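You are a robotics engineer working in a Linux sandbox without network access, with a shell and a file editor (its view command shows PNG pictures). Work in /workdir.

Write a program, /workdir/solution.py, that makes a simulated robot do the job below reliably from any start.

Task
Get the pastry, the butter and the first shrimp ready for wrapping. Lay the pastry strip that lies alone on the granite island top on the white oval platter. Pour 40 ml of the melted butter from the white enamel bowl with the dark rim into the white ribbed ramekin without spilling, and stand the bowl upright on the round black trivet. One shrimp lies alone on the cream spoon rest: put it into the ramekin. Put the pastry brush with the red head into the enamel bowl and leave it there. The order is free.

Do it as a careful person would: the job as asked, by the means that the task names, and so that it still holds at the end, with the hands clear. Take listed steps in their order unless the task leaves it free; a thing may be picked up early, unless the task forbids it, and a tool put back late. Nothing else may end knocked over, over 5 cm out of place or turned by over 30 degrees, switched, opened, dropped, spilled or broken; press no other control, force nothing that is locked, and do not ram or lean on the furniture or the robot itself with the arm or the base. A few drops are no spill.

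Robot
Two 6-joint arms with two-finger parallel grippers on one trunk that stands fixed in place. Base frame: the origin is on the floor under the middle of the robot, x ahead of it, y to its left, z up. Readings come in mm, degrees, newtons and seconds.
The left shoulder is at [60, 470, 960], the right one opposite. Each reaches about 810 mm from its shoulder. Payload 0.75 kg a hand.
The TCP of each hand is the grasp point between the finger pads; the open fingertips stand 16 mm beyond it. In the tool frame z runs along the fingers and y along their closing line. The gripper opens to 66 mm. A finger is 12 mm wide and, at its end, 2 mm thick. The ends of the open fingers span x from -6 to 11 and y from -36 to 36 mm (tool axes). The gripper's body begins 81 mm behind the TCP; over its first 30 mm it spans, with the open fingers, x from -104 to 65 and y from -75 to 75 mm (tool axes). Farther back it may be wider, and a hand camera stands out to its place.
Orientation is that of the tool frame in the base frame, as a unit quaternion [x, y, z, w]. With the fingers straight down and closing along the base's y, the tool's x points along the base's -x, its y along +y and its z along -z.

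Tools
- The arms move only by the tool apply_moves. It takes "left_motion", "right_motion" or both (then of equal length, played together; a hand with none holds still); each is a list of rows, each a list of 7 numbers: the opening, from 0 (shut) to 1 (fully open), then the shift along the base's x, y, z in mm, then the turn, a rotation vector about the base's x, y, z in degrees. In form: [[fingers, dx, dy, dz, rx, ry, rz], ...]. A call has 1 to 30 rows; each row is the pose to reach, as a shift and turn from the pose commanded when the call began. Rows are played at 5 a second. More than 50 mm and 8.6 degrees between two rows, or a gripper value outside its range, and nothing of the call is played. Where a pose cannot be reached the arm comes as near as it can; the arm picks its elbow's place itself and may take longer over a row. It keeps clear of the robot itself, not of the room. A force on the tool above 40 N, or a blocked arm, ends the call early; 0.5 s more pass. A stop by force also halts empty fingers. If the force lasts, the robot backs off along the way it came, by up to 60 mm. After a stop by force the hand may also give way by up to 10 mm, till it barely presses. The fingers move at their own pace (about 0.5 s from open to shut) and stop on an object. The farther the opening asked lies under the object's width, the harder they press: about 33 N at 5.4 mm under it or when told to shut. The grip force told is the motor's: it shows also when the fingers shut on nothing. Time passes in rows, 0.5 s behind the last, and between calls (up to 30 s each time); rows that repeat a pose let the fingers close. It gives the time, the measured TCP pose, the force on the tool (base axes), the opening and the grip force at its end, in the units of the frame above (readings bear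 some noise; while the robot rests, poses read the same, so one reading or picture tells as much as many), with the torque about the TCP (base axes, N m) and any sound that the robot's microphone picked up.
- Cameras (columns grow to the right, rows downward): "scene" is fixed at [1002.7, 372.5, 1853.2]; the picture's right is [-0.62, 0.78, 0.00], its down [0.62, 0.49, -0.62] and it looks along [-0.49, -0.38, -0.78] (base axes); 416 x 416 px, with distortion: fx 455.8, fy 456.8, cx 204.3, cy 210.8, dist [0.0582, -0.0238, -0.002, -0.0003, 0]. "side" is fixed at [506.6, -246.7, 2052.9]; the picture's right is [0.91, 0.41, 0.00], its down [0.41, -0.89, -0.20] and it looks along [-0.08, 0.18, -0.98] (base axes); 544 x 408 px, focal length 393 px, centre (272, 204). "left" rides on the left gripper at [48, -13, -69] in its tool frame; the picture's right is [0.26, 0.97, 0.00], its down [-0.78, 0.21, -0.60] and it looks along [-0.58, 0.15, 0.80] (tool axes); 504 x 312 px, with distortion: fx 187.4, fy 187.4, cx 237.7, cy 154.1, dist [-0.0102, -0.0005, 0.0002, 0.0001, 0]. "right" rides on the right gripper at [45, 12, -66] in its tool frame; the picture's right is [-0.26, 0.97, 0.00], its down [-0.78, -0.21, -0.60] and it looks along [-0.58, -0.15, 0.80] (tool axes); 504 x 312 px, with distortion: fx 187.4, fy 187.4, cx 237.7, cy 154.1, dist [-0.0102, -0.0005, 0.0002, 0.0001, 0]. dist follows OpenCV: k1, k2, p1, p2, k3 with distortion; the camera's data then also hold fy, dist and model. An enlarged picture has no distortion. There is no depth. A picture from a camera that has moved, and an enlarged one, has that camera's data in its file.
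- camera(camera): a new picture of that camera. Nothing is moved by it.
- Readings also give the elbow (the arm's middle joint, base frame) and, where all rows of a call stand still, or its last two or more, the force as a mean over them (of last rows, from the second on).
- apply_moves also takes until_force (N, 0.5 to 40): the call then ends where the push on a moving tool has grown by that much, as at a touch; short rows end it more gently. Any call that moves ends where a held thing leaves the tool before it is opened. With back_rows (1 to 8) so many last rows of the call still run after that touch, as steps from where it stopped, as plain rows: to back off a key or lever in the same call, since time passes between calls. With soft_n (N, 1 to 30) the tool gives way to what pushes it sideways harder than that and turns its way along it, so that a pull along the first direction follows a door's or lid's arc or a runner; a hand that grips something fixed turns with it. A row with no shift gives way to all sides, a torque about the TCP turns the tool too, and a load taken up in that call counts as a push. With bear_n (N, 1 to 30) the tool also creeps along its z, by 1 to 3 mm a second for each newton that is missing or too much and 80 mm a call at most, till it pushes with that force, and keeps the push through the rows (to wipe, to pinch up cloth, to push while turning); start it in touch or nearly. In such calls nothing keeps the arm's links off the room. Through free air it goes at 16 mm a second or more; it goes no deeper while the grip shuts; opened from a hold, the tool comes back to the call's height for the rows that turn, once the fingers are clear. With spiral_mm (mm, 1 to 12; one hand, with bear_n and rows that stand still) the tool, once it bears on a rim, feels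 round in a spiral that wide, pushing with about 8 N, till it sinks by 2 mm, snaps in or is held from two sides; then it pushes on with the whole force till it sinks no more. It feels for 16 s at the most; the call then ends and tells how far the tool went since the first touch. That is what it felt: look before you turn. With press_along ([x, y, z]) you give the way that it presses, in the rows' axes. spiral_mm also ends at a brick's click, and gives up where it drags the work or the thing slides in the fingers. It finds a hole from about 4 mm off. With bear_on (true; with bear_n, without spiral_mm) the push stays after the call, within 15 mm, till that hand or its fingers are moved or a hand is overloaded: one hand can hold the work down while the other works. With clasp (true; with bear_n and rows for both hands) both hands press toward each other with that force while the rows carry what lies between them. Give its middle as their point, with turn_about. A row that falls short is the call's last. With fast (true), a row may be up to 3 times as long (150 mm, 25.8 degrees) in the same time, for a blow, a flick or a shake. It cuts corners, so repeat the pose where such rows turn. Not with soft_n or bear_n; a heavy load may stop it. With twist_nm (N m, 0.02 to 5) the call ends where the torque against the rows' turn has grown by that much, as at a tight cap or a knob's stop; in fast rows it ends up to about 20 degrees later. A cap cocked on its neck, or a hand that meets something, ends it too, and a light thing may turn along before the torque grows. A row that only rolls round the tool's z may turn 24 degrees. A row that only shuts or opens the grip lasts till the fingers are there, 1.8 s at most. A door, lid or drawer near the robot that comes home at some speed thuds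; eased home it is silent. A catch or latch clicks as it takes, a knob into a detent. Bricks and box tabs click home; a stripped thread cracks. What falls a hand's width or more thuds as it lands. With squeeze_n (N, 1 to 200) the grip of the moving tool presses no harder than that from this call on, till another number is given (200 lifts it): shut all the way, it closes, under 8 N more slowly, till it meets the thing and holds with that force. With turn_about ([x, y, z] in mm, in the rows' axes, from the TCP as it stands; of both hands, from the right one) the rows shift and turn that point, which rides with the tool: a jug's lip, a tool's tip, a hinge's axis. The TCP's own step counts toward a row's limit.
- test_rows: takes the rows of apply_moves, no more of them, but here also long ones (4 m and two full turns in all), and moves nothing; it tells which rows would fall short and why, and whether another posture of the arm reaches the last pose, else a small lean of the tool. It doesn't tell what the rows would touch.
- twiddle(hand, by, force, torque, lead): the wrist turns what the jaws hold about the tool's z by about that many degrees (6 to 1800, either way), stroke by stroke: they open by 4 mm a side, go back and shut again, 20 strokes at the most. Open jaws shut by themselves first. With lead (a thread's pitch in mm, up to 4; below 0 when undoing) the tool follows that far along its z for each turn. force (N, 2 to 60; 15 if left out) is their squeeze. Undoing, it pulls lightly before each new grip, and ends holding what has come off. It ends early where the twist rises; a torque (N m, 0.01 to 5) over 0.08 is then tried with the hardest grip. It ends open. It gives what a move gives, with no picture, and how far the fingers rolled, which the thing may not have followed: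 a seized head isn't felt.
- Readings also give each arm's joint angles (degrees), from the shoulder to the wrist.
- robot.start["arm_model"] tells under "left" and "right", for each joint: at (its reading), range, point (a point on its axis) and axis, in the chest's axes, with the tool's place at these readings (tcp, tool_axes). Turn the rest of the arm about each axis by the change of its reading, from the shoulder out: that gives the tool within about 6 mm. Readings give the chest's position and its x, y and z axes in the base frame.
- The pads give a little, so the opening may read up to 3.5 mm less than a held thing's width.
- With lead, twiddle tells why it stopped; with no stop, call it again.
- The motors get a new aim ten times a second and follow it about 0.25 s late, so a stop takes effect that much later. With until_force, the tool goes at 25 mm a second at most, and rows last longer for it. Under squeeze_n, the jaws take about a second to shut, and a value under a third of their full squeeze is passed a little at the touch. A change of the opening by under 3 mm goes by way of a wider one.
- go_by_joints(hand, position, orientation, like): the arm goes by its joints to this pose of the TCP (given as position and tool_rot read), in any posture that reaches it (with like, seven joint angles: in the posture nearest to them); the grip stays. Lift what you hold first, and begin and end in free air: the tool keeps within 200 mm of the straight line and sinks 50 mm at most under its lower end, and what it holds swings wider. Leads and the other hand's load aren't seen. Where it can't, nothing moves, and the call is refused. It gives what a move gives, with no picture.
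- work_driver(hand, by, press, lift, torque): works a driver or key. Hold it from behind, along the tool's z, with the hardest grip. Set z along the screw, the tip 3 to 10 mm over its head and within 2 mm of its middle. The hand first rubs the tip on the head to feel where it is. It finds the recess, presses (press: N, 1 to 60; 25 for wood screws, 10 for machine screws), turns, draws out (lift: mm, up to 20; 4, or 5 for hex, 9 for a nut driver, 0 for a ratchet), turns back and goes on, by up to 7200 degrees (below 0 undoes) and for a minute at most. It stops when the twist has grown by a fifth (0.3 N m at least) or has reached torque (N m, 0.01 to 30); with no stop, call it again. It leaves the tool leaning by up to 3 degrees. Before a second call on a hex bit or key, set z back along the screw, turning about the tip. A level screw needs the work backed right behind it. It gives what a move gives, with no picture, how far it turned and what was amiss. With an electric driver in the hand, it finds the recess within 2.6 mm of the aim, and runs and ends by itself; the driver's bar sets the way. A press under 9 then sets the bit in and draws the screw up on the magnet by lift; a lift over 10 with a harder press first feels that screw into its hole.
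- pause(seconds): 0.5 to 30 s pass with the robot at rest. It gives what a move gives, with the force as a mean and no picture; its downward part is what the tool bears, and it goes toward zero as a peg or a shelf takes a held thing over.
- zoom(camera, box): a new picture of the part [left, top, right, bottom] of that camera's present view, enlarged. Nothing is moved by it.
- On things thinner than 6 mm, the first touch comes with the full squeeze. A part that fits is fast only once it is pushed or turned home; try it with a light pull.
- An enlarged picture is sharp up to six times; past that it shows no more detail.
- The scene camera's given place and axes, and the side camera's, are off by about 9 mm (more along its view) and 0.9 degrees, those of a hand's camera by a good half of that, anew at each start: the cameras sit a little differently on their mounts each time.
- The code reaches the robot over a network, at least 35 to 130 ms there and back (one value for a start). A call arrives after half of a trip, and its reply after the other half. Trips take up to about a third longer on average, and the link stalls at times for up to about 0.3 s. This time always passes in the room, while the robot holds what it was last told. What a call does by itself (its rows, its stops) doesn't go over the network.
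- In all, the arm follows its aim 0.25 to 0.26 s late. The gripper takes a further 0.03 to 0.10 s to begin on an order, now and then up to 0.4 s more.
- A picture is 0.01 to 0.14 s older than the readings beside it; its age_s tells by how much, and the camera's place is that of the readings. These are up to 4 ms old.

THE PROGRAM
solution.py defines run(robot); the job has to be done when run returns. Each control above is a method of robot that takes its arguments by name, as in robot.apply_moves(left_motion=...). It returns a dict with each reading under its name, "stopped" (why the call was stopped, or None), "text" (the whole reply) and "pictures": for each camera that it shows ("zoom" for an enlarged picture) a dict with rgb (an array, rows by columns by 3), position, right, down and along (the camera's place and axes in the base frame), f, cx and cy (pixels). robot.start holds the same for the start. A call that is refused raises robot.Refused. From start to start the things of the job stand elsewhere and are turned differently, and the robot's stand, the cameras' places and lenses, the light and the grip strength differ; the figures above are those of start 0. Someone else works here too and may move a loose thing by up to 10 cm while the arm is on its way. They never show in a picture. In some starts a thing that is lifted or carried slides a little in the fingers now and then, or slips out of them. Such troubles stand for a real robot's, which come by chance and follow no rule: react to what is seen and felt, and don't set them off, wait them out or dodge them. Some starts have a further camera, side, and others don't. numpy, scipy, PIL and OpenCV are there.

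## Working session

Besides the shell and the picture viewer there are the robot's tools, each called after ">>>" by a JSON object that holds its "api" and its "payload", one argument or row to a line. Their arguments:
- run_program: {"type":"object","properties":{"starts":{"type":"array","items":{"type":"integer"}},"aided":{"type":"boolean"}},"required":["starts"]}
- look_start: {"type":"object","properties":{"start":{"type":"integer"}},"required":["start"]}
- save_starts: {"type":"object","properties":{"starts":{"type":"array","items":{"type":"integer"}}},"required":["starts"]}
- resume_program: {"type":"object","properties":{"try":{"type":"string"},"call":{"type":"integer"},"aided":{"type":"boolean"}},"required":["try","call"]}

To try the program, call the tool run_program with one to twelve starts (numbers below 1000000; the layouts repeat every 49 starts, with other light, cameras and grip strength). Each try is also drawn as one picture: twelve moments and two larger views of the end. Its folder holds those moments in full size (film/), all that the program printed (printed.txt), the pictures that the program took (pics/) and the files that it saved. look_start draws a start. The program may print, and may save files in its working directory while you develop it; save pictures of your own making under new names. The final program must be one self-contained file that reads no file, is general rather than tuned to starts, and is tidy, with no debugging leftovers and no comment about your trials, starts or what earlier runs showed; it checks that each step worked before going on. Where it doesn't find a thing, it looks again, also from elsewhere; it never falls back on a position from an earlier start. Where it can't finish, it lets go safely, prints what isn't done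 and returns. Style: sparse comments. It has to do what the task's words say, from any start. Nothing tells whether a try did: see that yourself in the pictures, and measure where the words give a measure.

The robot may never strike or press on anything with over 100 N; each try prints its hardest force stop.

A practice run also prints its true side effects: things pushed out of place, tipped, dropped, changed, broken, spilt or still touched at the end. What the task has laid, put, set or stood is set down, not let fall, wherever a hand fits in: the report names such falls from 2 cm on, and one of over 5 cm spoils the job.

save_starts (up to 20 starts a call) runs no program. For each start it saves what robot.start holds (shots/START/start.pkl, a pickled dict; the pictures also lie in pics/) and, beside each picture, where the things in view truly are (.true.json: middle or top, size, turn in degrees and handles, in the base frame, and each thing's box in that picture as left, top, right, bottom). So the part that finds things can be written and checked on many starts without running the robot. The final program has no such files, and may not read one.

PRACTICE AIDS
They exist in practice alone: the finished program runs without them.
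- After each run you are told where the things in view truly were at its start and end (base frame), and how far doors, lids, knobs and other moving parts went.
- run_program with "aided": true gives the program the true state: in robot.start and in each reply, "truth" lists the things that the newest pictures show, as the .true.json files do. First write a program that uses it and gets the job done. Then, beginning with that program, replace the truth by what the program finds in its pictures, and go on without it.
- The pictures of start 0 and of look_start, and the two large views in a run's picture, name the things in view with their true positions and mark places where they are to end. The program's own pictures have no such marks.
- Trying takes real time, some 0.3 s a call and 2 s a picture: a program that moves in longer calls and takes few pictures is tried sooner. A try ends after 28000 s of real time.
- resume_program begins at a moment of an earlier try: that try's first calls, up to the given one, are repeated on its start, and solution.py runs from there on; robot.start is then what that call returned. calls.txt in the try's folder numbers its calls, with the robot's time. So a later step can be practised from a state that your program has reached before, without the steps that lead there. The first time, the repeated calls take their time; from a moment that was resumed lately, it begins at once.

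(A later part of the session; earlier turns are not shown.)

```bash
cd /workdir && cut -c1-260 runs/012_start4/printed.txt | grep -v point_camera | head -150
```

```text
[ 28  23.6]  fit({..} views:le,ri,le,ri,le,ri,le,ri,le,ri,le,ri,le,ri) -> {..} {'left': 6, 'right': 7} 8s
[ 32  34.7]  find_board(<<run_path>.View object at 0x7fbc597d3ac0> [4.9 0.2 0.3]) -> <[ 684. -452.  914.] x0 z0/0>  
[ 33  34.7]  find_board(<<run_path>.View object at 0x7fbc597d3ac0> [5.1 0.2 0.2]) -> <[ 676. -460.  914.] x0 z0/0>  
[ 40  34.7]  search(bowl views:sc,sc,sc,si,si,le,ri,le,ri,le,ri,le,ri,le,ri,le,ri,le,ri,le,ri) -> ((<[ 488.3 -249.1  914. ] x0 z0/0>, 0.82))  
[ 40  34.7]  search(ramekin views:sc,sc,sc,si,si,le,ri,le,ri,le,ri,le,ri,le,ri,le,ri,le,ri,le,ri) -> ((<[498.3 -99.9 914. ] x0 z0/0>, 0.89))  
[ 40  34.7]  search(rest views:sc,sc,sc,si,si,le,ri,le,ri,le,ri,le,ri,le,ri,le,ri,le,ri,le,ri) -> ((<[587.2 -68.6 914. ] x-5 z0/0>, 0.71))  17s
[ 40  34.7]  search(platter views:sc,sc,sc,si,si,le,ri,le,ri,le,ri,le,ri,le,ri,le,ri,le,ri,le,ri) -> ((<[508.8 148.9 914. ] x89 z0/0>, 0.91))  6s
[ 40  34.7]  search(trivet views:sc,sc,sc,si,si,le,ri,le,ri,le,ri,le,ri,le,ri,le,ri,le,ri,le,ri) -> ((<[ 333.2 -254.6  914. ] x0 z0/0>, 0.51))  
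[ 40  34.7]  search(brush views:sc,sc,sc,si,si,le,ri,le,ri,le,ri,le,ri,le,ri,le,ri,le,ri,le,ri) -> ((<[ 399.5 -453.   914. ] x-175 z0/0>, 0.93), (<[ 379.1 -455.   914. ] x-175 z0/0>, 0.62), (<[ 419.2 -451.2  914. ] x-175 z0/0>, 0.59), (<[ 253.1 -466.5  914. ] 
[ 52  74.7]  inspect_strip() -> pts2181@[471.3  -1.2 918.4]  
[ 57  81.2]  inspect(platter) -> <[509.  149.6 914. ] x90 z0/0> (0.92, 1.00) TRUE [510.0, 150.0, 928.0] -90.0 0 
[ 57  81.2]  pastry_laid() -> False  
[ 57  81.2]  > lay_pastry()
[ 57  81.2]    > take(strip Plan(-4.5 left <[386.1  12.3 935.5] x-10 z168/-10> | <[391.8  11.3 918. ] x-10 z0/0>) 12.00)
[ 58  83.2]      set_fingers(left 56.00) -> None <[ 492.1  195.2 1067.2] x-152 z164/-71> w55.9 q[-29.  23.  58.  -8.  87. -58.] e[-0.1 -0.4  0.  -0.1 -0.5  0.1] F[-6.1, 3.4, -1.1] 
[ 66  95.5]      stays(ramekin views:sc,ri,le,si) -> True (0.97, 1.00) gap 0.4 
[ 66  95.5]      stays(platter views:sc,ri,le,si) -> True (0.57, 0.60) gap 1.2 
[ 66  95.5]      strip_stays(views:sc,ri,le,si) -> True  
[ 74 102.2]      stays(ramekin views:sc,ri,le,si) -> True (0.99, 1.00) gap 0.5 
[ 74 102.2]      stays(platter views:sc,ri,le,si) -> True (0.57, 0.60) gap 1.0 
[ 74 102.2]      strip_stays(views:sc,ri,le,si) -> True  
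[ 74 102.2]      approach(left <[386.1  12.3 935.5] x-10 z168/-10>) -> None err [-0.4  1.4 -1.1] <[386.1  13.2 959.4] x-10 z166/-17> w55.9 q[-59.  36.  57.  12.  76. 130.] e[ 0.2 -2.8 -0.2 -0.1 -0.2  0.1] F[6.0, -10.1, -2.8] 
[ 78 107.2]      lower(left 923.48) -> 937.45 <[387.8  12.4 937.4] x-10 z168/-11> w55.9 q[-58.  38.  56.  12.  76. 130.] e[-0.  -0.5  0.2  0.2 -0.  -0.3] F[0.8, -2.2, 4.6] 
[ 79 111.9]      set_fingers(left 12 5) -> None <[387.9  13.5 932.1] x-10 z168/-9> w12.0 q[-58.  39.  57.  12.  76. 130.] e[-0.  -0.8 -0.1  0.1  0.1 -0.3] F[4.4, -7.0, 4.8] 
[ 79 111.9]    < take -> left  
[ 88 139.7]    stays(platter views:sc,ri,si) -> True (0.95, 1.00) gap 0.3 
[ 98 158.8]    lower(left 941.30) -> 939.00 <[508.1 229.6 939. ] x-90 z179/120> w12.0 q[ -29.   33.   65.    3.   82. -119.] e[ 0.1 -0.2 -0.8  0.   0.3 -0.1] F[-13.1, 7.4, -1.6] 
[ 99 160.2]    set_fingers(left 40) -> None <[508.1 229.5 938.8] x-90 z179/120> w39.8 q[ -29.   33.   65.    3.   82. -119.] e[ 0.1 -0.3 -0.7  0.1  0.3 -0.2] F[-6.5, 3.5, 1.4] 
[113 169.4]  inspect_strip() -> pts2141@[475.6  -0.6 918.2]  
[119 173.9]  inspect(platter) -> <[508.9 149.6 914. ] x89 z0/0> (0.97, 1.00) TRUE [510.0, 150.0, 928.0] -90.0 0 
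[119 173.9]  pastry_laid() -> False  
[119 173.9]  > lay_pastry()
[119 173.9]    > take(strip Plan(-4.7 left <[383.   17.2 935.4] x-11 z171/-11> | <[387.9  16.3 918. ] x-11 z0/0>) 12.00)
[120 176.1]      set_fingers(left 56.00) -> None <[ 464.7  172.2 1061.7] x-107 z165/-26> w55.9 q[ -38.   18.   66.    6.   80. -112.] e[ 0.1 -0.5  0.   0.1 -0.1  0.1] F[2.0, -1.2, 6.4] 
[128 188.0]      stays(ramekin views:sc,ri,le,si) -> True (0.98, 1.00) gap 0.5 
[128 188.0]      stays(platter views:sc,ri,le,si) -> True (0.57, 0.61) gap 1.0 
[128 188.0]      strip_stays(views:sc,ri,le,si) -> True  
[135 193.9]      stays(ramekin views:sc,ri,le,si) -> True (0.99, 1.00) gap 0.5 
[135 193.9]      stays(platter views:sc,ri,le,si) -> True (0.59, 0.61) gap 0.7 
[135 193.9]      strip_stays(views:sc,ri,le,si) -> True  
[135 193.9]      approach(left <[383.   17.2 935.4] x-11 z171/-11>) -> None err [-0.4  0.  -0.7] <[382.9  16.7 959.7] x-10 z169/-20> w55.9 q[-58.  36.  56.  10.  78. 132.] e[-0.   0.1 -1.4  0.   0.9  0.2] F[-11.6, 20.2, -4.5] 
[138 197.5]      lower(left 923.43) -> 948.96 <[383.8  15.8 949. ] x-11 z170/-16> w55.9 q[-58.  38.  55.  10.  79. 132.] e[-0.  -0.1 -0.6  0.   0.4  0. ] F[1.1, -2.2, 5.8] 
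[138 197.5]      FAILED in take something is in the hand's way
[138 197.5]  > recover()
[150 212.5]    stays(bowl views:sc,sc,sc,si,si,le,ri) -> True (0.82, 1.00) gap 0.4 
[150 212.5]    stays(ramekin views:sc,sc,sc,si,si,le,ri) -> True (0.98, 1.00) gap 0.2 
[150 212.5]    stays(rest views:sc,sc,sc,si,si,le,ri) -> False (0.85, 1.00) gap 8.2 
[150 212.5]    search(rest views:sc,sc,sc,si,si,le,ri) -> ((<[586.8 -68.4 914. ] x1 z0/0>, 0.85), (<[ 499.4 -100.9  914. ] x-23 z0/0>, 0.40), (<[ 485.7 -252.   914. ] x31 z0/0>, 0.34), (<[ 380.7 -381.3  914. ] x23 z0/0>, 0.32))  5s
[150 212.5]    stays(platter views:sc,sc,sc,si,si,le,ri) -> True (0.92, 1.00) gap 0.4 
[150 212.5]    stays(trivet views:sc,sc,sc,si,si,le,ri) -> True (0.45, 0.87) gap 1.6 
[150 212.5]    stays(brush views:sc,sc,sc,si,si,le,ri) -> True (0.93, 1.00) gap 0.2 
[155 225.0]  inspect_strip() -> pts2023@[475.9  -0.2 918.1]  
[160 231.5]  inspect(platter) -> <[509.  149.5 914. ] x90 z0/0> (0.92, 1.00) TRUE [510.0, 150.0, 928.0] -90.0 0 
[160 231.5]  pastry_laid() -> False  
[160 231.5]  > lay_pastry()
[160 231.5]    > take(strip Plan(-4.7 left <[383.1  17.7 935.4] x-12 z171/-12> | <[387.9  16.7 918. ] x-12 z0/0>) 12.00)
[161 233.3]      set_fingers(left 56.00) -> None <[ 492.3  196.9 1064.9] x-152 z164/-72> w55.9 q[-29.  23.  58.  -8.  87. -58.] e[-0.  -0.3 -0.4 -0.1 -0.2 -0. ] F[4.2, -2.2, 6.6] 
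[169 244.6]      stays(ramekin views:sc,ri,le,si) -> True (0.98, 1.00) gap 0.2 
[169 244.6]      stays(platter views:sc,ri,le,si) -> True (0.59, 0.62) gap 1.0 
[169 244.6]      strip_stays(views:sc,ri,le,si) -> True  
[177 251.8]      stays(ramekin views:sc,ri,le,si) -> True (0.99, 1.00) gap 0.4 
[177 251.8]      stays(platter views:sc,ri,le,si) -> True (0.58, 0.61) gap 0.8 
[177 251.8]      strip_stays(views:sc,ri,le,si) -> True  
[177 251.8]      approach(left <[383.1  17.7 935.4] x-12 z171/-12>) -> None err [ 0.3 -0.9 -0.2] <[383.7  16.3 960.2] x-12 z169/-23> w55.9 q[-58.  36.  56.   9.  78. 134.] e[-0.1 -0.3 -0.8 -0.1  0.2  0.1] F[-8.5, 14.0, -0.4] 
[181 256.3]      lower(left 923.43) -> 944.63 <[383.7  14.7 944.6] x-12 z170/-19> w55.9 q[-58.  38.  56.   9.  78. 133.] e[-0.  -0.  -0.6  0.   0.4  0.3] F[1.6, -0.7, 5.7] 
[182 260.7]      set_fingers(left 12 5) -> None <[382.9  15.4 939.6] x-12 z170/-17> w12.9 q[-58.  38.  56.   9.  78. 134.] e[-0.  -0.4 -0.7 -0.1  0.4 -0.1] F[0.9, -1.9, 3.7] 
[182 260.7]    < take -> left  
[191 289.1]    stays(platter views:sc,ri,si) -> True (0.94, 1.00) gap 0.4 
[200 306.7]    lower(left 940.85) -> 941.19 <[507.9 231.1 941.2] x-90 z177/-95> w12.9 q[ -28.   31.   68.    0.   80. -117.] e[ 0.  -0.1 -0.8  0.1  0.2 -0.2] F[-13.8, 7.3, -1.8] 
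[201 308.1]    set_fingers(left 40) -> None <[508.  231.3 940.6] x-90 z177/-98> w39.8 q[ -28.   31.   68.   -0.   80. -117.] e[-0.1 -0.2 -0.8  0.2  0.2 -0.2] F[-7.1, 3.4, 1.4] 
[215 317.6]  inspect_strip() -> pts2171@[477.4  -0.4 918.4]  
[221 321.9]  inspect(platter) -> <[508.8 149.5 914. ] x90 z0/0> (0.97, 1.00) TRUE [510.0, 150.0, 928.0] -90.0 0 
[221 321.9]  pastry_laid() -> False  
[221 321.9]  > lay_pastry()
[221 321.9]    > take(strip Plan(-4.7 left <[383.3  17.2 935.4] x-11 z171/-11> | <[388.2  16.3 918. ] x-11 z0/0>) 12.00)
[222 324.0]      set_fingers(left 56.00) -> None <[ 452.5  181.  1059.4] x-94 z159/-34> w55.9 q[ -38.   11.   79.    4.   68. -126.] e[-0.1  0.2 -0.6 -0.1 -0.1 -0.1] F[0.2, 1.8, 3.7] 
[230 336.3]      stays(ramekin views:sc,ri,le,si) -> True (0.98, 1.00) gap 0.1 
[230 336.3]      stays(platter views:sc,ri,le,si) -> True (0.59, 0.61) gap 0.8 
[230 336.3]      strip_stays(views:sc,ri,le,si) -> True  
[238 343.4]      stays(ramekin views:sc,ri,le,si) -> True (0.99, 1.00) gap 0.3 
[238 343.4]      stays(platter views:sc,ri,le,si) -> True (0.58, 0.61) gap 0.4 
[238 343.4]      strip_stays(views:sc,ri,le,si) -> True  
[238 343.4]      approach(left <[383.3  17.2 935.4] x-11 z171/-11>) -> None err [ 0.3  0.5 -1.2] <[383.9  17.3 959.2] x-11 z169/-20> w55.9 q[-58.  36.  56.  10.  78. 133.] e[-0.1 -0.2 -0.9 -0.1  0.4 -0.1] F[-12.7, 20.2, -5.7] 
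[245 351.0]      lower(left 923.43) -> 931.37 <[383.5  17.8 931.4] x-11 z171/-9> w55.9 q[-58.  39.  56.   9.  79. 133.] e[-0.1  0.2 -0.8  0.   0.3 -0.1] F[0.9, -3.6, 5.9] 
[246 355.7]      set_fingers(left 12 5) -> None <[383.9  18.  928.7] x-11 z172/-7> w12.2 q[-58.  40.  56.  10.  79. 133.] e[-0.1 -0.1 -0.7 -0.2  0.3 -0.1] F[-3.6, 5.5, 1.8] 
[246 355.7]    < take -> left  
[255 383.8]    stays(platter views:sc,ri,si) -> True (0.94, 1.00) gap 0.1 
[265 402.7]    lower(left 940.85) -> 941.33 <[507.8 231.2 941.3] x-90 z177/-91> w12.2 q[ -28.   31.   68.    0.   79. -118.] e[ 0.1 -0.1 -0.6 -0.1  0.2 -0.1] F[0.6, -0.3, 5.0] 
[266 404.1]    set_fingers(left 40) -> None <[507.7 231.2 940.8] x-90 z177/-93> w40.2 q[ -28.   31.   68.    0.   79. -118.] e[ 0.1 -0.2 -0.7  0.   0.2 -0.1] F[-1.2, 0.1, 3.5] 
[280 413.1]  inspect_strip() -> pts2125@[443.5   4.3 918.4]  
[286 417.5]  inspect(platter) -> <[508.9 149.5 914. ] x90 z0/0> (0.99, 1.00) TRUE [510.0, 150.0, 928.0] -90.0 0 
[286 417.5]  pastry_laid() -> False  
[286 417.5]  > lay_pastry()
[286 417.5]    > take(strip Plan(-5.5 left <[352.5  24.7 935. ] x-11 z180/-11> | <[355.   24.2 918. ] x-11 z0/0>) 12.00)
[287 419.7]      set_fingers(left 56.00) -> None <[ 449.3  190.5 1057.3] x-79 z154/-38> w55.9 q[ -36.    6.   87.    1.   60. -140.] e[ 0.  -0.1 -1.  -0.1  0.4  0.1] F[-6.1, 3.7, -0.9] 
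[295 432.2]      stays(platter views:sc,ri,le,si) -> True (0.45, 0.49) gap 1.5 
[295 432.2]      strip_stays(views:sc,ri,le,si) -> True  
[303 439.1]      stays(platter views:sc,ri,le,si) -> True (0.45, 0.49) gap 1.8 
[303 439.1]      strip_stays(views:sc,ri,le,si) -> True  
[303 439.1]      approach(left <[352.5  24.7 935. ] x-11 z180/-11>) -> None err [ 0.5 -0.2 -1. ] <[353.3  24.  959. ] x-11 z177/-59> w55.9 q[-58.  36.  56.   3.  85. 133.] e[-0.3 -0.  -1.2  0.   0.2 -0.1] F[-10.0, 17.4, -2.2] 
[311 447.6]      lower(left 923.00) -> 928.57 <[353.2  21.  928.6] x-11 z180/148> w55.9 q[-58.  40.  55.   3.  85. 133.] e[-0.1 -0.3  0.1  0.  -0.2  0.1] F[-10.3, 16.5, -0.7] 
[312 453.6]      set_fingers(left 12 5) -> None <[353.5  21.5 928.4] x-11 z180/124> w45.3 q[-58.  40.  55.   3.  85. 133.] e[-0.1 -0.4  0.1 -0.1 -0.3  0.2] F[-1.8, 2.6, 6.4] 
[313 455.1]      set_fingers(left 56.00) -> None <[352.9  20.5 928.5] x-11 z180/148> w56.4 q[-58.  40.  55.   3.  85. 133.] e[ 0.  -0.4  0.1  0.  -0.2 -0.2] F[-4.8, 6.6, 4.2] 
[313 455.1]      FAILED in take the fingers missed the strip
[313 455.1]  > recover()
[325 469.4]    stays(bowl views:sc,sc,sc,si,si,le,ri) -> True (0.82, 1.00) gap 0.4 
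[325 469.4]    stays(ramekin views:sc,sc,sc,si,si,le,ri) -> True (0.98, 1.00) gap 0.2 
[325 469.4]    stays(rest views:sc,sc,sc,si,si,le,ri) -> True (0.91, 1.00) gap 0.0 
[325 469.4]    stays(platter views:sc,sc,sc,si,si,le,ri) -> True (0.93, 1.00) gap 0.4 
[325 469.4]    stays(trivet views:sc,sc,sc,si,si,le,ri) -> True (0.44, 0.87) gap 1.7 
[325 469.4]    stays(brush views:sc,sc,sc,si,si,le,ri) -> True (0.93, 1.00) gap 0.2 
[330 476.8]  inspect_strip() -> pts1968@[443.5   4.2 918.2]  
[336 483.2]  inspect(platter) -> <[509.  149.6 914. ] x89 z0/0> (0.92, 1.00) TRUE [510.0, 150.0, 928.0] -90.0 0 
[336 483.2]  pastry_laid() -> False  
[336 483.2]  > lay_pastry()
[336 483.2]    > take(strip Plan(-5.5 left <[351.7  24.2 935. ] x-11 z180/-11> | <[354.2  23.7 918. ] x-11 z0/0>) 12.00)
[337 485.4]      set_fingers(left 56.00) -> None <[ 493.6  196.  1068.5] x-152 z164/-71> w55.9 q[-29.  23.  57.  -8.  87. -58.] e[ 0.2 -0.2 -0.7 -0.1  0.1 -0.1] F[-17.9, 7.8, -8.7] 
[345 496.7]      stays(platter views:sc,ri,le,si) -> True (0.45, 0.50) gap 1.5 
[345 496.7]      strip_stays(views:sc,ri,le,si) -> True  
[353 503.6]      stays(platter views:sc,ri,le,si) -> True (0.48, 0.53) gap 1.9 
[353 503.6]      strip_stays(views:sc,ri,le,si) -> True  
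[353 503.6]      approach(left <[351.7  24.2 935. ] x-11 z180/-11>) -> None err [ 1.3 -0.7  3.6] <[353.3  23.  963.6] x-11 z177/-60> w55.9 q[-58.  36.  56.   3.  85. 133.] e[-0.2 -0.3 -0.4 -0.1 -0.2 -0.2] F[-10.8, 18.3, -5.3] 
[363 514.1]      lower(left 923.00) -> 928.35 <[352.3  23.6 928.3] x-11 z180/135> w55.9 q[-58.  39.  56.   3.  85. 133.] e[-0.1  0.6 -0.7 -0.1  0.2 -0.1] F[1.0, 0.3, 9.3] 
[364 520.1]      set_fingers(left 12 5) -> None <[352.1  23.  928.6] x-11 z180/135> w46.2 q[-58.  39.  56.   3.  85. 133.] e[-0.1  0.6 -0.7 -0.2  0.2  0.2] F[-1.8, 3.6, 7.9] 
[365 521.6]      set_fingers(left 56.00) -> None <[352.6  23.9 928.6] x-11 z179/110> w55.4 q[-58.  39.  56.   3.  85. 133.] e[-0.1  0.6 -0.7 -0.3  0.1 -0.1] F[-0.5, 4.1, 10.1] 
[365 521.6]      FAILED in take the fingers missed the strip
[365 521.6]  > recover()
[377 535.7]    stays(bowl views:sc,sc,sc,si,si,le,ri) -> True (0.82, 1.00) gap 0.4 
[377 535.7]    stays(ramekin views:sc,sc,sc,si,si,le,ri) -> True (0.98, 1.00) gap 0.2 
[377 535.7]    stays(rest views:sc,sc,sc,si,si,le,ri) -> True (0.91, 1.00) gap 0.0 
[377 535.7]    stays(platter views:sc,sc,sc,si,si,le,ri) -> True (0.93, 1.00) gap 0.3 
[377 535.7]    stays(trivet views:sc,sc,sc,si,si,le,ri) -> True (0.45, 0.87) gap 1.7 
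[377 535.7]    stays(brush views:sc,sc,sc,si,si,le,ri) -> True (0.92, 1.00) gap 0.5 
[382 542.8]  inspect_strip() -> pts1954@[443.6   4.2 918.2]  
[388 549.3]  inspect(platter) -> <[508.9 149.6 914. ] x90 z0/0> (0.92, 1.00) TRUE [510.0, 150.0, 928.0] -90.0 0 
[388 549.3]  pastry_laid() -> False  
Not done: lay the pastry on the platter (the fingers missed the strip).
[388 549.3]  > pour_butter()
[393 554.0]    inspect(trivet) -> <[ 333.5 -255.9  914. ] x0 z0/0> (0.67, 0.90) TRUE [335.0, -256.0, 923.0] 77.0 0 
[398 558.1]    inspect(ramekin) -> <[498.2 -99.9 914. ] x0 z0/0> (0.95, 1.00) TRUE [500.0, -100.0, 937.0] -90.0 0 
[403 562.2]    inspect(bowl) -> <[ 488.2 -249.7  914. ] x0 z0/0> (0.79, 1.00) TRUE [490.0, -250.0, 953.0] -90.0 0 
[403 562.2]    > take(bowl Plan(-1.1 right <[ 481.8 -322.8  974.4] x-11 z152/21> | <[ 488.2 -249.7  914. ] x-95 z0/0>))
[404 564.9]      set_fingers(right 44.00) -> None <[ 458.2 -271.4 1069. ] x136 z171/21> w43.9 q[28. 10. 75. -3. 84. 71.] e[ 0.2 -2.1  0.1 -0.2 -0.4  0.1] F[8.2, 2.8, 0.3] 
[411 576.4]      stays(bowl views:sc,ri,le,si) -> True (0.55, 1.00) gap 0.7 
[411 576.4]      stays(trivet views:sc,ri,le,si) -> True (0.61, 0.94) gap 1.1 
[411 576.4]      stays(brush views:sc,ri,le,si) -> True (0.57, 1.00) gap 1.5 
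[418 581.5]      stays(bowl views:sc,ri,le,si) -> True (0.53, 1.00) gap 0.6 
[418 581.5]      stays(trivet views:sc,ri,le,si) -> True (0.56, 0.87) gap 2.0 
[418 581.5]      stays(brush views:sc,ri,le,si) -> True (0.60, 1.00) gap 1.5 
[418 581.5]      approach(right <[ 481.8 -322.8  974.4] x-11 z152/21>) -> None err [-0.4  0.2  0.3] <[ 480.  -323.1  999.7] x-12 z149/21> w43.9 q[  20.   -1.  108.   -1.   41. -154.] e[-0.1 -0.2 -0.7  0.2  0.  -0.2] F[-10.8, -4.3, -5.3] 
```

View /workdir/runs/012_start4/film.png

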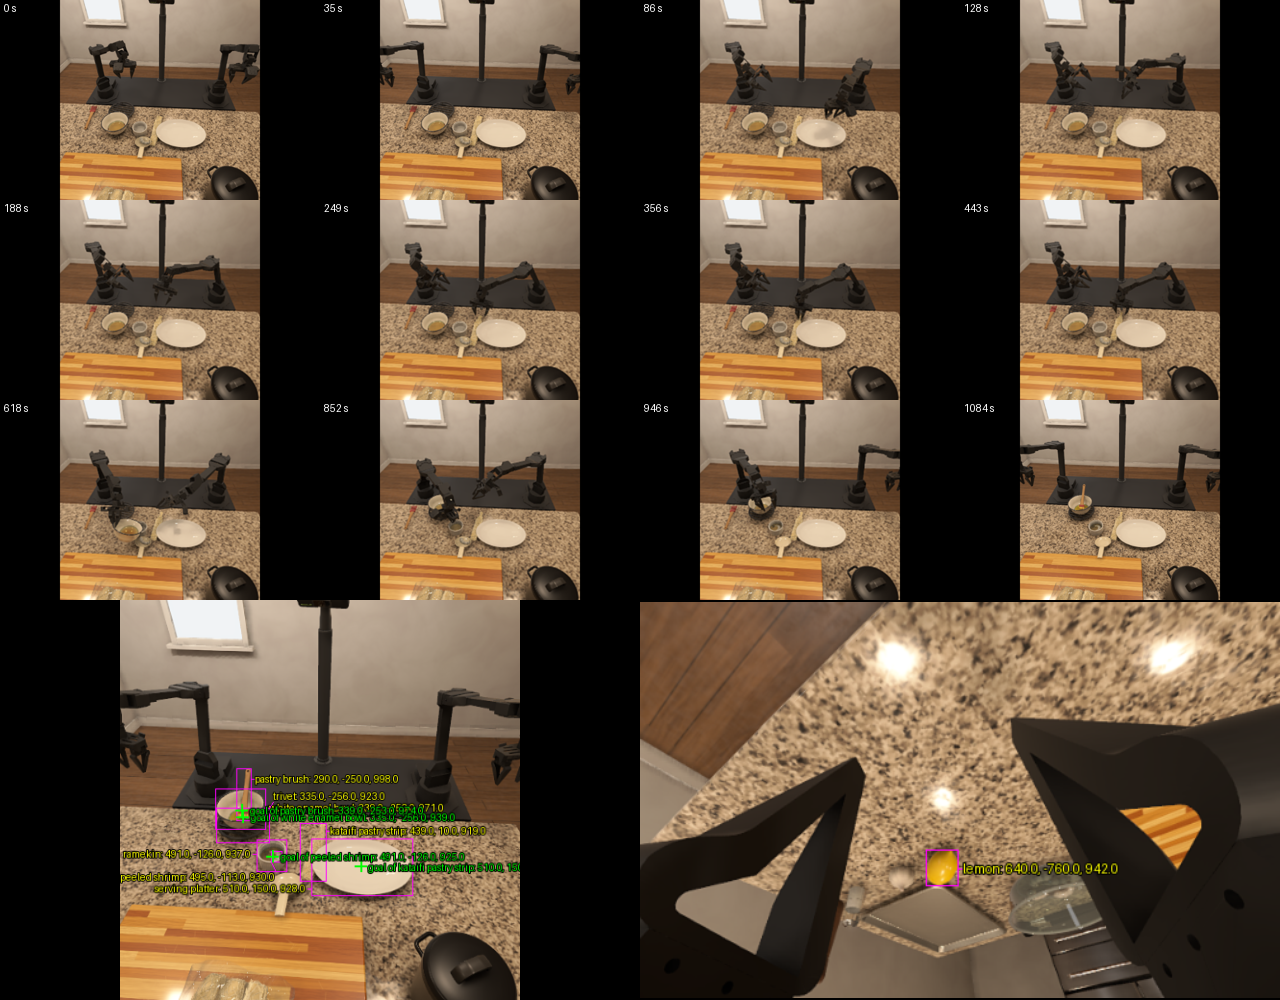

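```bash
cd /workdir && cut -c1-230 runs/012_start4/printed.txt | grep -v point_camera | grep -v 'stays.*True' | sed -n '95,220p'
```

```text
[426 590.6]    < take -> right  
[435 610.1]    inspect(ramekin) -> <[498.  -99.9 914. ] x0 z0/0> (0.93, 1.00) TRUE [500.0, -100.0, 937.0] -90.0 0 
[438 610.1]    regard(right) -> None (<[ 493.2 -255.3  971.1] x-94 z6/-172>, (0.56, 0.88)) now <[ 493.2 -255.3  971.1] x-94 z6/-172> held <[-29.3 -52.4  71.5] x83 z151/-31> TRUE [491.0, -256.0, 1011.0] -95.0 5 
[445 620.3]    regard(right) -> None (<[ 599.6 -161.2  982.6] x-92 z25/146>, (0.69, 0.85)) now <[ 599.6 -161.2  982.6] x-92 z25/146> held <[-29.4 -50.9  71. ] x83 z150/-32> TRUE [588.0, -151.0, 1019.0] -92.0 24 
[450 622.8]    regard(right) -> None (<[ 601.9 -159.9  987.9] x-93 z29/150>, (0.56, 0.84)) now <[ 601.9 -159.9  987.9] x-93 z29/150> held <[-29.9 -50.7  71.3] x83 z150/-31> TRUE [587.0, -149.0, 1024.0] -93.0 29 
[451 622.8]    measure(left) -> None 0.0 ml tilt <[ 601.9 -159.9  987.9] x-93 z29/150> TRUE [587.0, -149.0, 1024.0] -93.0 29 
[454 626.5]    measure(left) -> None 0.0 ml tilt <[ 604.5 -162.2  996.3] x-94 z34/150> TRUE [588.0, -150.0, 1030.0] -95.0 34 
[457 629.3]    measure(left) -> None 0.0 ml tilt <[ 605.1 -160.7  999. ] x-95 z36/150> TRUE [587.0, -148.0, 1032.0] -95.0 35 
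[460 632.2]    measure(left) -> None 0.0 ml tilt <[ 605.3 -162.1  998.9] x-95 z38/150> TRUE [587.0, -150.0, 1032.0] -95.0 37 
[463 635.0]    measure(left) -> None 0.0 ml tilt <[ 606.7 -162.6 1000.3] x-96 z40/150> TRUE [587.0, -149.0, 1032.0] -96.0 39 
[466 637.9]    measure(left) -> None 0.0 ml tilt <[ 606.  -161.2 1001.2] x-97 z42/150> TRUE [586.0, -148.0, 1032.0] -97.0 42 
[469 640.7]    measure(left) -> None 0.0 ml tilt <[ 606.4 -162.1 1001.4] x-97 z44/150> TRUE [586.0, -148.0, 1032.0] -97.0 43 
[472 643.6]    measure(left) -> None 0.0 ml tilt <[ 606.1 -162.1 1004.5] x-98 z45/150> TRUE [585.0, -147.0, 1034.0] -98.0 45 
[475 646.5]    measure(left) -> None 0.0 ml tilt <[ 605.3 -161.9 1004.8] x-99 z47/150> TRUE [583.0, -147.0, 1033.0] -99.0 47 
[478 649.3]    measure(left) -> None 1.9 ml tilt <[ 605.5 -163.4 1006. ] x-99 z49/150> TRUE [583.0, -148.0, 1033.0] -99.0 49 
[481 652.4]    measure(left) -> None 13.9 ml tilt <[ 606.4 -161.9 1003.8] x-100 z51/150> TRUE [583.0, -146.0, 1031.0] -100.0 51 
[484 655.4]    measure(left) -> None 22.5 ml tilt <[ 606.1 -161.3 1007. ] x-100 z52/150> TRUE [582.0, -145.0, 1033.0] -100.0 52 
[487 658.0]    measure(left) -> None 28.7 ml tilt <[ 603.9 -162.8 1008.2] x-101 z53/150> TRUE [580.0, -146.0, 1034.0] -101.0 53 
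[490 660.9]    measure(left) -> None 32.0 ml tilt <[ 603.8 -162.2 1008.2] x-101 z53/150> TRUE [580.0, -146.0, 1034.0] -101.0 53 
[493 663.5]    measure(left) -> None 33.9 ml tilt <[ 604.3 -161.7 1008.3] x-101 z54/150> TRUE [580.0, -145.0, 1034.0] -101.0 53 
[496 666.2]    measure(left) -> None 36.8 ml tilt <[ 604.9 -161.7 1009.1] x-101 z54/150> TRUE [580.0, -145.0, 1034.0] -101.0 54 
[499 668.8]    measure(left) -> None 39.7 ml tilt <[ 605.1 -161.3 1009.5] x-101 z54/150> TRUE [580.0, -145.0, 1034.0] -101.0 54 
[502 672.3]    measure(left) -> None 42.0 ml tilt <[ 605.2 -160.9 1007.3] x-98 z46/150> TRUE [583.0, -146.0, 1036.0] -98.0 46 
[504 676.8]  bowl_stands() -> False  
[504 676.8]  > stand_bowl()
[509 682.3]    inspect(trivet) -> <[ 333.8 -255.6  914. ] x0 z0/0> (0.77, 0.93) TRUE [335.0, -256.0, 923.0] 77.0 0 
[512 682.3]    regard(right) -> None (<[ 602.7 -161.1  992.4] x-92 z25/150>, (0.61, 0.85)) now <[ 602.7 -161.1  992.4] x-92 z25/150> held <[-29.  -51.   70.8] x83 z150/-31> TRUE [590.0, -152.0, 1028.0] -93.0 25 
[512 682.3]    > put(right Plan(-0.0 right <[ 328.5 -324.3  993. ] x-7 z150/27> | <[ 333.8 -255.6  932. ] x-90 z0/0>) 44.00)
[524 696.5]      approach(right <[ 328.5 -324.3  993. ] x-7 z150/27>) -> None err [-0.6 -0.4  0.6] <[ 324.7 -326.6 1018.4] x-8 z146/28> w4.8 q[  30.  -31.  134.   -3.   42. -147.] e[ 0.3 -0.4 -0.1 -0.2 -0.1  0.9] F[-4.3, 0.5, -0.2
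[531 704.1]      lower(right 984.97) -> 992.28 <[ 327.7 -324.6  992.3] x-7 z150/27> w4.8 q[  30.  -27.  134.   -4.   42. -146.] e[ 0.   0.4 -0.3  0.4  0.1 -0.1] F[-3.0, -4.1, 6.9] 
[532 705.5]      set_fingers(right 44.00) -> None <[ 327.7 -324.2  988.8] x-7 z151/27> w43.9 q[  30.  -26.  134.   -4.   42. -146.] e[ 0.  -0.2 -0.3  0.3 -0.  -0.1] F[-3.7, -4.3, -2.1] 
[533 707.5]    < put -> <[ 333.8 -255.6  932. ] x-90 z0/0>  
[546 711.4]  search(bowl views:sc,sc,sc,si,si,le,ri) -> ((<[ 332.6 -252.4  932. ] x0 z0/0>, 0.56))  
[609 758.8]  search(bowl views:sc,ri,le,si,sc,ri,le,si,sc,ri,le,si,sc,ri,le,si,sc,ri,le,si,sc,ri,si,sc,ri,si,sc,ri,si,sc,ri,le,si,sc,ri,le,si) -> ((<[ 332.4 -252.8  932. ] x0 z0/0>, 0.48))  4s
[614 767.6]  inspect(bowl) -> <[ 333.5 -253.   932. ] x0 z0/0> (0.70, 1.00) TRUE [334.0, -254.0, 971.0] -90.0 0 7s
[614 767.6]  bowl_stands() -> True  7s
[614 767.6]  shrimp_in() -> False  
[614 767.6]  > put_shrimp()
[619 771.7]    inspect(ramekin) -> <[ 498.4 -100.1  914. ] x0 z0/0> (0.77, 1.00) TRUE [500.0, -100.0, 937.0] -90.0 0 
[624 775.6]    inspect(rest) -> <[586.7 -68.4 914. ] x0 z0/0> (0.89, 1.00)  
[631 775.6]    search(shrimp views:sc,sc,sc,si,si,le,ri) -> ((<[581.5 -67.2 932.8] x-1 z17/-180>, 0.93), (<[572.  -72.3 930. ] x-36 z17/-180>, 0.68), (<[588.1 -52.  934.8] x46 z17/-180>, 0.67), (<[589.1 -83.5 935. ] x-134 z17/-180
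[636 780.4]    inspect(shrimp) -> <[582.2 -66.  933. ] x1 z17/-180> (0.92, 1.00) TRUE [584.0, -67.0, 932.0]   
[636 780.4]    plan_room_for_shrimp((Plan(-4.0 left <[585.7 -45.9 948.1] x87 z128/-49> | <[586.  -68.9 934.1] x18 z17/-180>), Plan(-4.0 left <[585.8 -46.6 948.6] x89 z131/-47> | <[586.  -68.9 934.1] x18 z17/-180>), Plan(-4.0 left 
[636 780.4]    > move_ramekin([ -6.5 -24.1   0. ])
[641 796.3]      inspect(ramekin) -> <[ 498.3 -100.1  914. ] x0 z0/0> (0.78, 1.00) TRUE [500.0, -100.0, 937.0] -90.0 0 
[641 796.3]      > take(ramekin Plan(-0.6 right <[ 466.1 -127.1  956.5] x130 z180/-140> | <[ 498.3 -100.1  914. ] x0 z0/0>))
[642 798.7]        set_fingers(right 30.00) -> None <[ 467.8 -131.5 1069.7] x-4 z158/55> w29.9 q[  38.   20.   63.    5.   75. -141.] e[ 0.  -0.2 -1.   0.3  0.1  0.2] F[-14.5, -12.2, -7.9] 
[657 823.9]        approach(right <[ 466.1 -127.1  956.5] x130 z180/-140>) -> None err [ 0.7 -1.8  0.2] <[ 466.5 -129.2  981.7] x130 z177/42> w29.9 q[41. 35. 53. -2. 89. 90.] e[ 0.2 -0.4 -0.3 -0.1 -0.   0.2] F[8.2, 5.1, 7.2] 
[665 832.4]        lower(right 956.50) -> 956.84 <[ 464.5 -128.4  956.8] x130 z180/-68> w29.9 q[41. 37. 54. -2. 88. 91.] e[ 0.  -0.1 -1.   0.1  0.4 -0.2] F[1.8, 0.5, 5.5] 
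[666 833.8]        set_fingers(right 0 200) -> None <[ 464.7 -128.7  956.9] x130 z180/-69> w5.8 q[41. 37. 54. -2. 88. 91.] e[ 0.  -0.1 -1.   0.1  0.3 -0.3] F[-10.5, -8.8, 1.3] 
[666 833.8]      < take -> right  
[666 833.8]      > put(right Plan(0.0 right <[ 458.2 -152.8  956.9] x130 z180/-69> | <[ 491.8 -124.3  914. ] x0 z0/0>) 30.00)
[679 846.4]        approach(right <[ 458.2 -152.8  956.9] x130 z180/-69>) -> None err [ 0.7 -0.3 -0. ] <[ 458.5 -153.4  981.9] x129 z177/31> w5.5 q[39. 29. 62. -2. 85. 89.] e[-0.  -3.3  0.5 -0.1 -0.7  0.2] F[15.4, 12.8, -2.0] 
[684 852.2]        lower(right 948.93) -> 959.21 <[ 458.9 -154.1  959.2] x129 z179/12> w5.5 q[39. 31. 64. -3. 83. 89.] e[ 0.1  0.  -0.7  0.   0.5  0.2] F[4.5, 3.3, 7.3] 
[685 853.6]        set_fingers(right 30.00) -> None <[ 458.6 -154.5  956.5] x129 z179/-1> w30.6 q[39. 32. 64. -3. 84. 89.] e[ 0.1 -0.3 -0.7  0.   0.4  0.2] F[-6.7, -5.5, -0.3] 
[686 855.6]      < put -> <[ 491.8 -124.3  914. ] x0 z0/0>  
[692 859.3]    inspect(ramekin) -> <[ 488.4 -125.4  914. ] x0 z0/0> (0.77, 1.00) TRUE [491.0, -126.0, 937.0] -87.0 0 
[698 864.0]    inspect(rest) -> <[586.7 -68.5 914. ] x0 z0/0> (0.90, 1.00)  
[704 873.7]    inspect(shrimp) -> <[582.4 -65.9 933.1] x3 z17/-180> (0.93, 1.00) TRUE [584.0, -67.0, 932.0]   
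[704 873.7]    > take(shrimp Plan(-0.5 right <[581.2 -76.1 945. ] x-134 z145/23> | <[582.4 -65.9 933.1] x3 z17/-180>))
[705 877.0]      set_fingers(right 30.00) -> None <[ 520.  -108.1 1074.5] x63 z150/42> w30.6 q[ 38.  27.  53.   0.  69. 157.] e[ 0.2 -0.6 -0.4 -0.1  0.   0.1] F[-19.0, -15.8, -11.3] 
[720 895.5]      approach(right <[581.2 -76.1 945. ] x-134 z145/23>) -> None err [ 0.4  0.7 -0.1] <[581.7 -75.3 969.9] x-134 z142/25> w30.6 q[ 41.  39.  55. -15.  48.   3.] e[-0.1 -3.1  0.  -0.3 -0.5  0.2] F[11.4, 10.7, -1.4] 
[726 902.4]      lower(right 945.03) -> 944.93 <[581.7 -76.8 944.9] x-134 z144/24> w30.6 q[ 41.  41.  56. -15.  48.   4.] e[-0.  -0.7 -0.4 -0.2 -0.3  0.1] F[-17.5, -14.3, -2.8] 
[727 904.6]      set_fingers(right 0 5) -> None <[582.8 -76.1 944.8] x-134 z144/23> w14.3 q[ 41.  42.  56. -15.  48.   4.] e[-0.  -0.8 -0.3 -0.   0.  -0. ] F[-12.1, -12.0, -1.1] 
[727 904.6]    < take -> right  
[727 904.6]    > put(right Plan(-2.6 right <[ 488.7 -115.2  964.3] x-10 z145/86> | <[ 487.8 -116.7  948.8] x127 z38/-130>) 24)
[741 928.1]      approach(right <[ 488.7 -115.2  964.3] x-10 z145/86>) -> None err [ 0.7 -0.7  0.3] <[ 488.7 -116.3  989.2] x-10 z143/83> w14.3 q[  30.   25.   75.   32.   59. -151.] e[-0.  -0.4 -0.8  0.5  0.1  0.2] F[-17.1, -9.8,
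[750 937.5]      lower(right 956.26) -> 956.27 <[ 490.5 -115.1  956.3] x-11 z145/87> w14.3 q[  30.   29.   75.   32.   60. -151.] e[-0.  -0.6 -0.4  0.3 -0.1  0.2] F[-15.3, -8.6, -2.9] 
[751 939.0]      set_fingers(right 24) -> None <[ 491.4 -115.5  956. ] x-11 z145/87> w24.2 q[  30.   29.   75.   32.   59. -151.] e[-0.  -0.6 -0.4  0.5  0.1 -0.3] F[-1.5, -1.7, 2.5] 
[752 941.0]    < put -> <[ 487.8 -116.7  948.8] x127 z38/-130>  
[757 945.7]  shrimp_in() -> True  
[757 945.7]  brush_in() -> False  
[757 945.7]  > put_brush()
[762 949.9]    inspect(bowl) -> <[ 333.4 -252.9  932. ] x0 z0/0> (0.71, 1.00) TRUE [334.0, -254.0, 971.0] -90.0 0 
[767 954.4]    inspect(brush) -> <[ 397.6 -452.9  914. ] x-174 z0/0> (0.93, 1.00) TRUE [402.0, -455.0, 920.0] -175.0 0 
[767 954.4]    > take(brush Plan(0.0 right <[ 457.8 -447.1  935. ] x-174 z180/-174> | <[ 397.6 -452.9  914. ] x-174 z0/0>) 12.00)
[768 956.7]      set_fingers(right 44.00) -> None <[ 414.3 -422.5 1071.1] x-14 z170/-127> w43.9 q[  12.    4.   83.   -9.   99. -155.] e[ 0.5 -0.  -1.  -0.1  0.4  0.5] F[-3.5, -1.0, -1.3] 
[783 977.6]      approach(right <[ 457.8 -447.1  935. ] x-174 z180/-174>) -> None err [ 0.9 -0.6  0.9] <[ 459.5 -447.6  960.9] x-175 z176/2> w43.9 q[ 4.  8. 99. -2. 68. -2.] e[ 0.  -2.3  0.3  0.  -0.3  0. ] F[14.6, 2.7, 0.3] 
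[791 986.4]      lower(right 923.00) -> 928.67 <[ 457.1 -448.1  928.7] x-175 z179/-172> w43.9 q[  4.  12. 100.  -2.  68.  -2.] e[ 0.1  0.3 -0.2  0.   0.   0.1] F[-11.8, -0.5, 6.5] 
[792 987.8]      set_fingers(right 0 200) -> None <[ 457.2 -447.3  928.9] x-174 z179/-173> w16.1 q[  4.  12. 100.  -2.  68.  -2.] e[ 0.1  0.2 -0.1 -0.2 -0.1  0.2] F[-10.8, 1.2, 6.5] 
[792 987.8]    < take -> right  
[796 990.2]    regard(right) -> None (<[ 400.6 -457.8  959.6] x-174 z14/135>, (0.92, 0.95)) now <[ 400.6 -457.8  959.6] x-174 z14/135> held <[59.9 -4.  22.1] x0 z170/85> TRUE [403.0, -455.0, 972.0] -174.0 9 
[796 990.2]    > put(right Plan(0.0 right <[ 301.7 -340.7 1047. ] x70 z146/-92> | <[ 314.5 -304.9  995.6] x70 z34/70>) 34)
[809 1009.2]      stays(bowl views:sc,ri,le,si) -> False (0.46, 1.00) gap 0.9 
[809 1009.2]      FAILED in approach the bowl has moved
[809 1009.2]  > recover()
[819 1018.8]  brush_in() -> False  
[819 1018.8]  > put_brush()
[822 1018.8]    regard(right) -> None (<[ 315.4 -308.1 1035.8] x68 z28/77>, (0.78, 0.82)) now <[ 315.4 -308.1 1035.8] x68 z28/77> held <[57.2  1.1 16.1] x0 z171/87> TRUE [317.0, -306.0, 1042.0] 68.0 31 
[822 1018.8]    > put(right Plan(0.0 right <[ 238.9 -249.3 1040.2] x0 z145/-163> | <[ 278.  -252.9  995.6] x0 z34/0>) 34)
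[836 1058.1]      approach(right <[ 238.9 -249.3 1040.2] x0 z145/-163>) -> None err [-0.1  0.8 -0.8] <[ 232.7 -253.9 1063.8] x2 z150/-166> w16.1 q[  42.    0.   94.   13.  111. -140.] e[ 0.2 -0.1 -0.8  0.3  0.3  0.2] F[-5.7, -7.2,
[845 1067.5]      lower(right 1032.24) -> 1032.43 <[ 239.5 -246.2 1032.4] x-1 z144/-162> w16.1 q[  42.    7.   94.   13.  112. -139.] e[ 0.   0.2 -0.5  0.1  0.1 -0.2] F[-9.1, -8.1, 1.4] 
[846 1069.0]      set_fingers(right 34) -> None <[ 240.5 -245.9 1030.4] x-1 z143/-162> w34.0 q[  42.    8.   94.   13.  112. -140.] e[ 0.  -0.2 -0.5  0.2  0.1  0. ] F[-7.6, -7.6, -1.2] 
[847 1071.0]    < put -> <[ 278.  -252.9  995.6] x0 z34/0>  
[852 1075.5]  brush_in() -> True  
[854 1083.6]  END
```

```bash
cd /workdir && ls -ld --time-style=full-iso runs/01[12]* | cut -c25-; ls -l --time-style=full-iso runs/012_start4 runs/012_start4/pics | sed -n '1,16p;$p' | cut -c25-; tail -5 runs/012_start4/calls.txt; head -50 runs/012_start4/calls.txt; for s in 1 3 4 5 6 8; do echo start $s; grep measure runs/012_start$s/printed.txt | grep -v FAILED | awk '{printf "%s ", $0 ~ / ml / ? $(NF>0?0:0) : ""; print ""}' | sed -E 's/.*None ([0-9.]+) ml.*TRUE.*\] [-0-9.]+ ([0-9]+).*/\1@\2/' | tr '\n' ' '; echo; done
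```

```text
 4096 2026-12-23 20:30:58.716031342 +0000 runs/011_start100
 4096 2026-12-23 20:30:59.992031396 +0000 runs/011_start102
 4096 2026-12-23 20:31:01.212031447 +0000 runs/011_start104
 4096 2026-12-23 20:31:02.420031498 +0000 runs/011_start109
 4096 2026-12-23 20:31:03.644031550 +0000 runs/011_start112
 4096 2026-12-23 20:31:04.696031594 +0000 runs/011_start118
 4096 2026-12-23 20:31:05.836031642 +0000 runs/011_start122
 4096 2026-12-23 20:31:07.120031696 +0000 runs/011_start129
 4096 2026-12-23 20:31:08.376031749 +0000 runs/011_start131
 4096 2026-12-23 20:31:09.576031800 +0000 runs/011_start138
 4096 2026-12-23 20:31:10.896031855 +0000 runs/011_start140
 4096 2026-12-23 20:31:12.064031905 +0000 runs/011_start145
 4096 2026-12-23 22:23:51.088316989 +0000 runs/012_start1
 4096 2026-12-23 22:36:46.056349676 +0000 runs/012_start3
 4096 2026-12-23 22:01:01.572259225 +0000 runs/012_start4
 4096 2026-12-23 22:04:52.368268960 +0000 runs/012_start5
 4096 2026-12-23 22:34:48.560344720 +0000 runs/012_start6
 4096 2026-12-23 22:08:52.820279102 +0000 runs/012_start8


   17481 1970-01-01 00:00:00.000000000 +0000 calls.txt
    4096 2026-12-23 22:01:01.500259222 +0000 film
 1186342 1970-01-01 00:00:00.000000000 +0000 film.png
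 2953969 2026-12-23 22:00:13.496257197 +0000 log.pkl
   36864 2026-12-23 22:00:03.367543913 +0000 pics
   39222 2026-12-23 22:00:13.464414115 +0000 printed.txt
   86011 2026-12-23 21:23:20.632550805 +0000 solution.py



    275 1970-01-01 00:00:00.000000000 +0000 000_left.json
 278225 1970-01-01 00:00:00.000000000 +0000 000_left.png
    277 1970-01-01 00:00:00.000000000 +0000 000_right.json
 277447 1970-01-01 00:00:00.000000000 +0000 000_right.png
 329827 1970-01-01 00:00:00.000000000 +0000 903_zoom.png
850 1075.5 s zoom
851 1075.7 s zoom
852 1075.8 s zoom
853 1077.4 s apply_moves
854 1083.6 s apply_moves
1 1.2 s go_by_joints
2 3.3 s go_by_joints
3 3.4 s zoom
4 3.5 s zoom
5 3.6 s zoom
6 3.8 s zoom
7 3.9 s zoom
8 5.5 s apply_moves
9 5.6 s camera
10 5.7 s camera
11 7.3 s apply_moves
12 7.4 s camera
13 7.5 s camera
14 10.8 s apply_moves
15 10.8 s camera
16 10.9 s camera
17 13.1 s apply_moves
18 13.2 s camera
19 13.3 s camera
20 16.9 s apply_moves
21 17.0 s camera
22 17.1 s camera
23 21.6 s apply_moves
24 21.6 s camera
25 21.7 s camera
26 23.6 s apply_moves
27 23.7 s camera
28 23.8 s camera
29 34.7 s apply_moves
30 34.8 s camera
31 34.9 s camera
32 35.0 s camera
33 35.1 s camera
34 35.3 s zoom
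35 35.4 s zoom
36 35.5 s zoom
37 35.6 s zoom
38 35.7 s zoom
39 35.8 s camera
40 35.9 s camera
41 66.0 s zoom
42 66.1 s zoom
43 66.2 s zoom
44 66.3 s zoom
45 66.5 s zoom
46 66.6 s camera
47 66.7 s camera
48 73.3 s apply_moves
49 74.7 s apply_moves
50 74.8 s zoom
start 1
0.0@30 0.0@34 0.0@35 0.0@37 0.0@39 0.0@41 0.0@43 0.0@45 0.0@47 1.0@49 24.4@30 24.8@32 25.3@33 25.3@33 24.8@34 24.8@34 22.0@34 24.4@35 24.4@35 23.9@36 21.0@36 22.5@37 24.4@38 21.5@38 20.1@38 23.9@39 24.4@40 24.4@41 23.4@41 23.4@41 21.0@42 20.1@43 17.7@43 23.9@44 24.4@45 25.3@45 24.4@46 24.8@30 25.8@32 23.9@33 23.4@33 24.4@33 25.3@34 24.8@34 25.3@35 25.3@35 25.3@36 24.8@36 25.3@36 25.8@37 24.4@37 25.3@38 24.8@38 25.8@39 24.4@39 23.9@39 24.8@40 23.4@41 24.8@41 23.9@42 24.8@42 24.8@42 22.9@43 24.8@43 23.9@44 24.8@44 22.9@45 25.3@45 24.4@46 23.4@46 25.8@30 24.4@32 24.8@33 25.3@33 25.3@34 25.3@34 25.3@34 24.8@35 24.4@35 25.3@35 24.8@36 24.8@37 24.4@37 25.3@37 22.0@38 24.8@38 24.8@39 24.8@39 23.9@40 24.4@40 22.5@41 21.0@41 21.5@42 21.0@43 21.0@43 23.9@44 22.5@44 21.5@45 20.5@46 21.5@46 20.5@47 19.6@47 20.5@49 19.6@49 20.1@50 19.6@51 23.4@51 35.8@30 35.8@32 35.8@32 35.8@33 36.3@33 35.8@33 36.3@34 36.3@34 33.4@35 36.8@36 34.9@36 33.0@36 35.4@37 31.5@37 33.0@37 31.1@38 31.5@38 36.3@38 30.6@39 33.4@39 30.1@40 33.0@40 32.0@41 33.9@41 27.2@41 29.6@42 35.4@30 35.8@32 35.8@33 36.3@33 36.8@33 36.3@34 36.3@34 36.8@35 33.9@35 36.3@35 36.3@36 36.3@36 31.5@36 35.4@37 35.8@37 31.5@38 33.9@38 29.6@39 33.9@39 32.0@39 35.4@39 33.4@40 34.9@41 33.4@41 34.9@41 33.0@42 33.4@42 34.4@42 35.8@43 33.0@43 33.0@44 33.0@44 33.4@45 30.1@45 
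start 3
    0.0@29 0.0@34 0.0@36 0.0@37 0.0@40 0.0@42 0.0@43 0.0@45 0.0@48 8.1@49 19.1@51 28.2@52 31.5@52 35.8@30 35.8@32 34.9@33 35.8@33 35.4@33 35.8@34 35.4@34 35.4@35 35.8@35 35.8@36 36.3@36 35.8@36 37.7@37 36.3@29 38.2@37 35.8@29 37.7@37 36.8@29 36.3@38 36.3@38 37.3@39 37.7@39 36.8@31 36.8@39 36.8@40 37.3@40 37.3@40 36.8@41 37.7@41 36.8@33 38.2@42 36.3@34 37.7@42 36.8@34 37.7@43 36.8@35 37.3@43 36.3@43 37.3@43 35.8@44 35.8@44 36.3@45 36.3@45 38.2@46 36.8@38 37.3@46 36.8@46 36.3@47 36.3@47 38.2@48 37.3@39 
start 4
0.0@29 0.0@34 0.0@35 0.0@37 0.0@39 0.0@42 0.0@43 0.0@45 0.0@47 1.9@49 13.9@51 22.5@52 28.7@53 32.0@53 33.9@53 36.8@54 39.7@54 42.0@46 
start 5
0.0@30 0.0@34 0.0@36 0.0@38 0.0@40 0.0@42 0.0@44 0.0@46 0.0@48 16.2@49 26.3@51 31.1@51 36.8@51 38.7@52 39.2@44 
start 6
  0.0@30 0.0@34 0.0@36 0.0@38 0.0@40 0.0@42 0.0@44 0.0@46 0.0@47 4.3@50 15.8@51 26.3@52 31.1@53 33.9@53 35.4@53 39.7@54 43.0@46 
start 8
        0.0@29 0.0@33 0.0@36 0.0@38 0.0@39 0.0@41 0.0@43 0.0@46 0.0@47 6.2@49 15.3@51 21.5@52 28.2@52 32.0@53 35.8@53 38.2@54 42.0@46   
```

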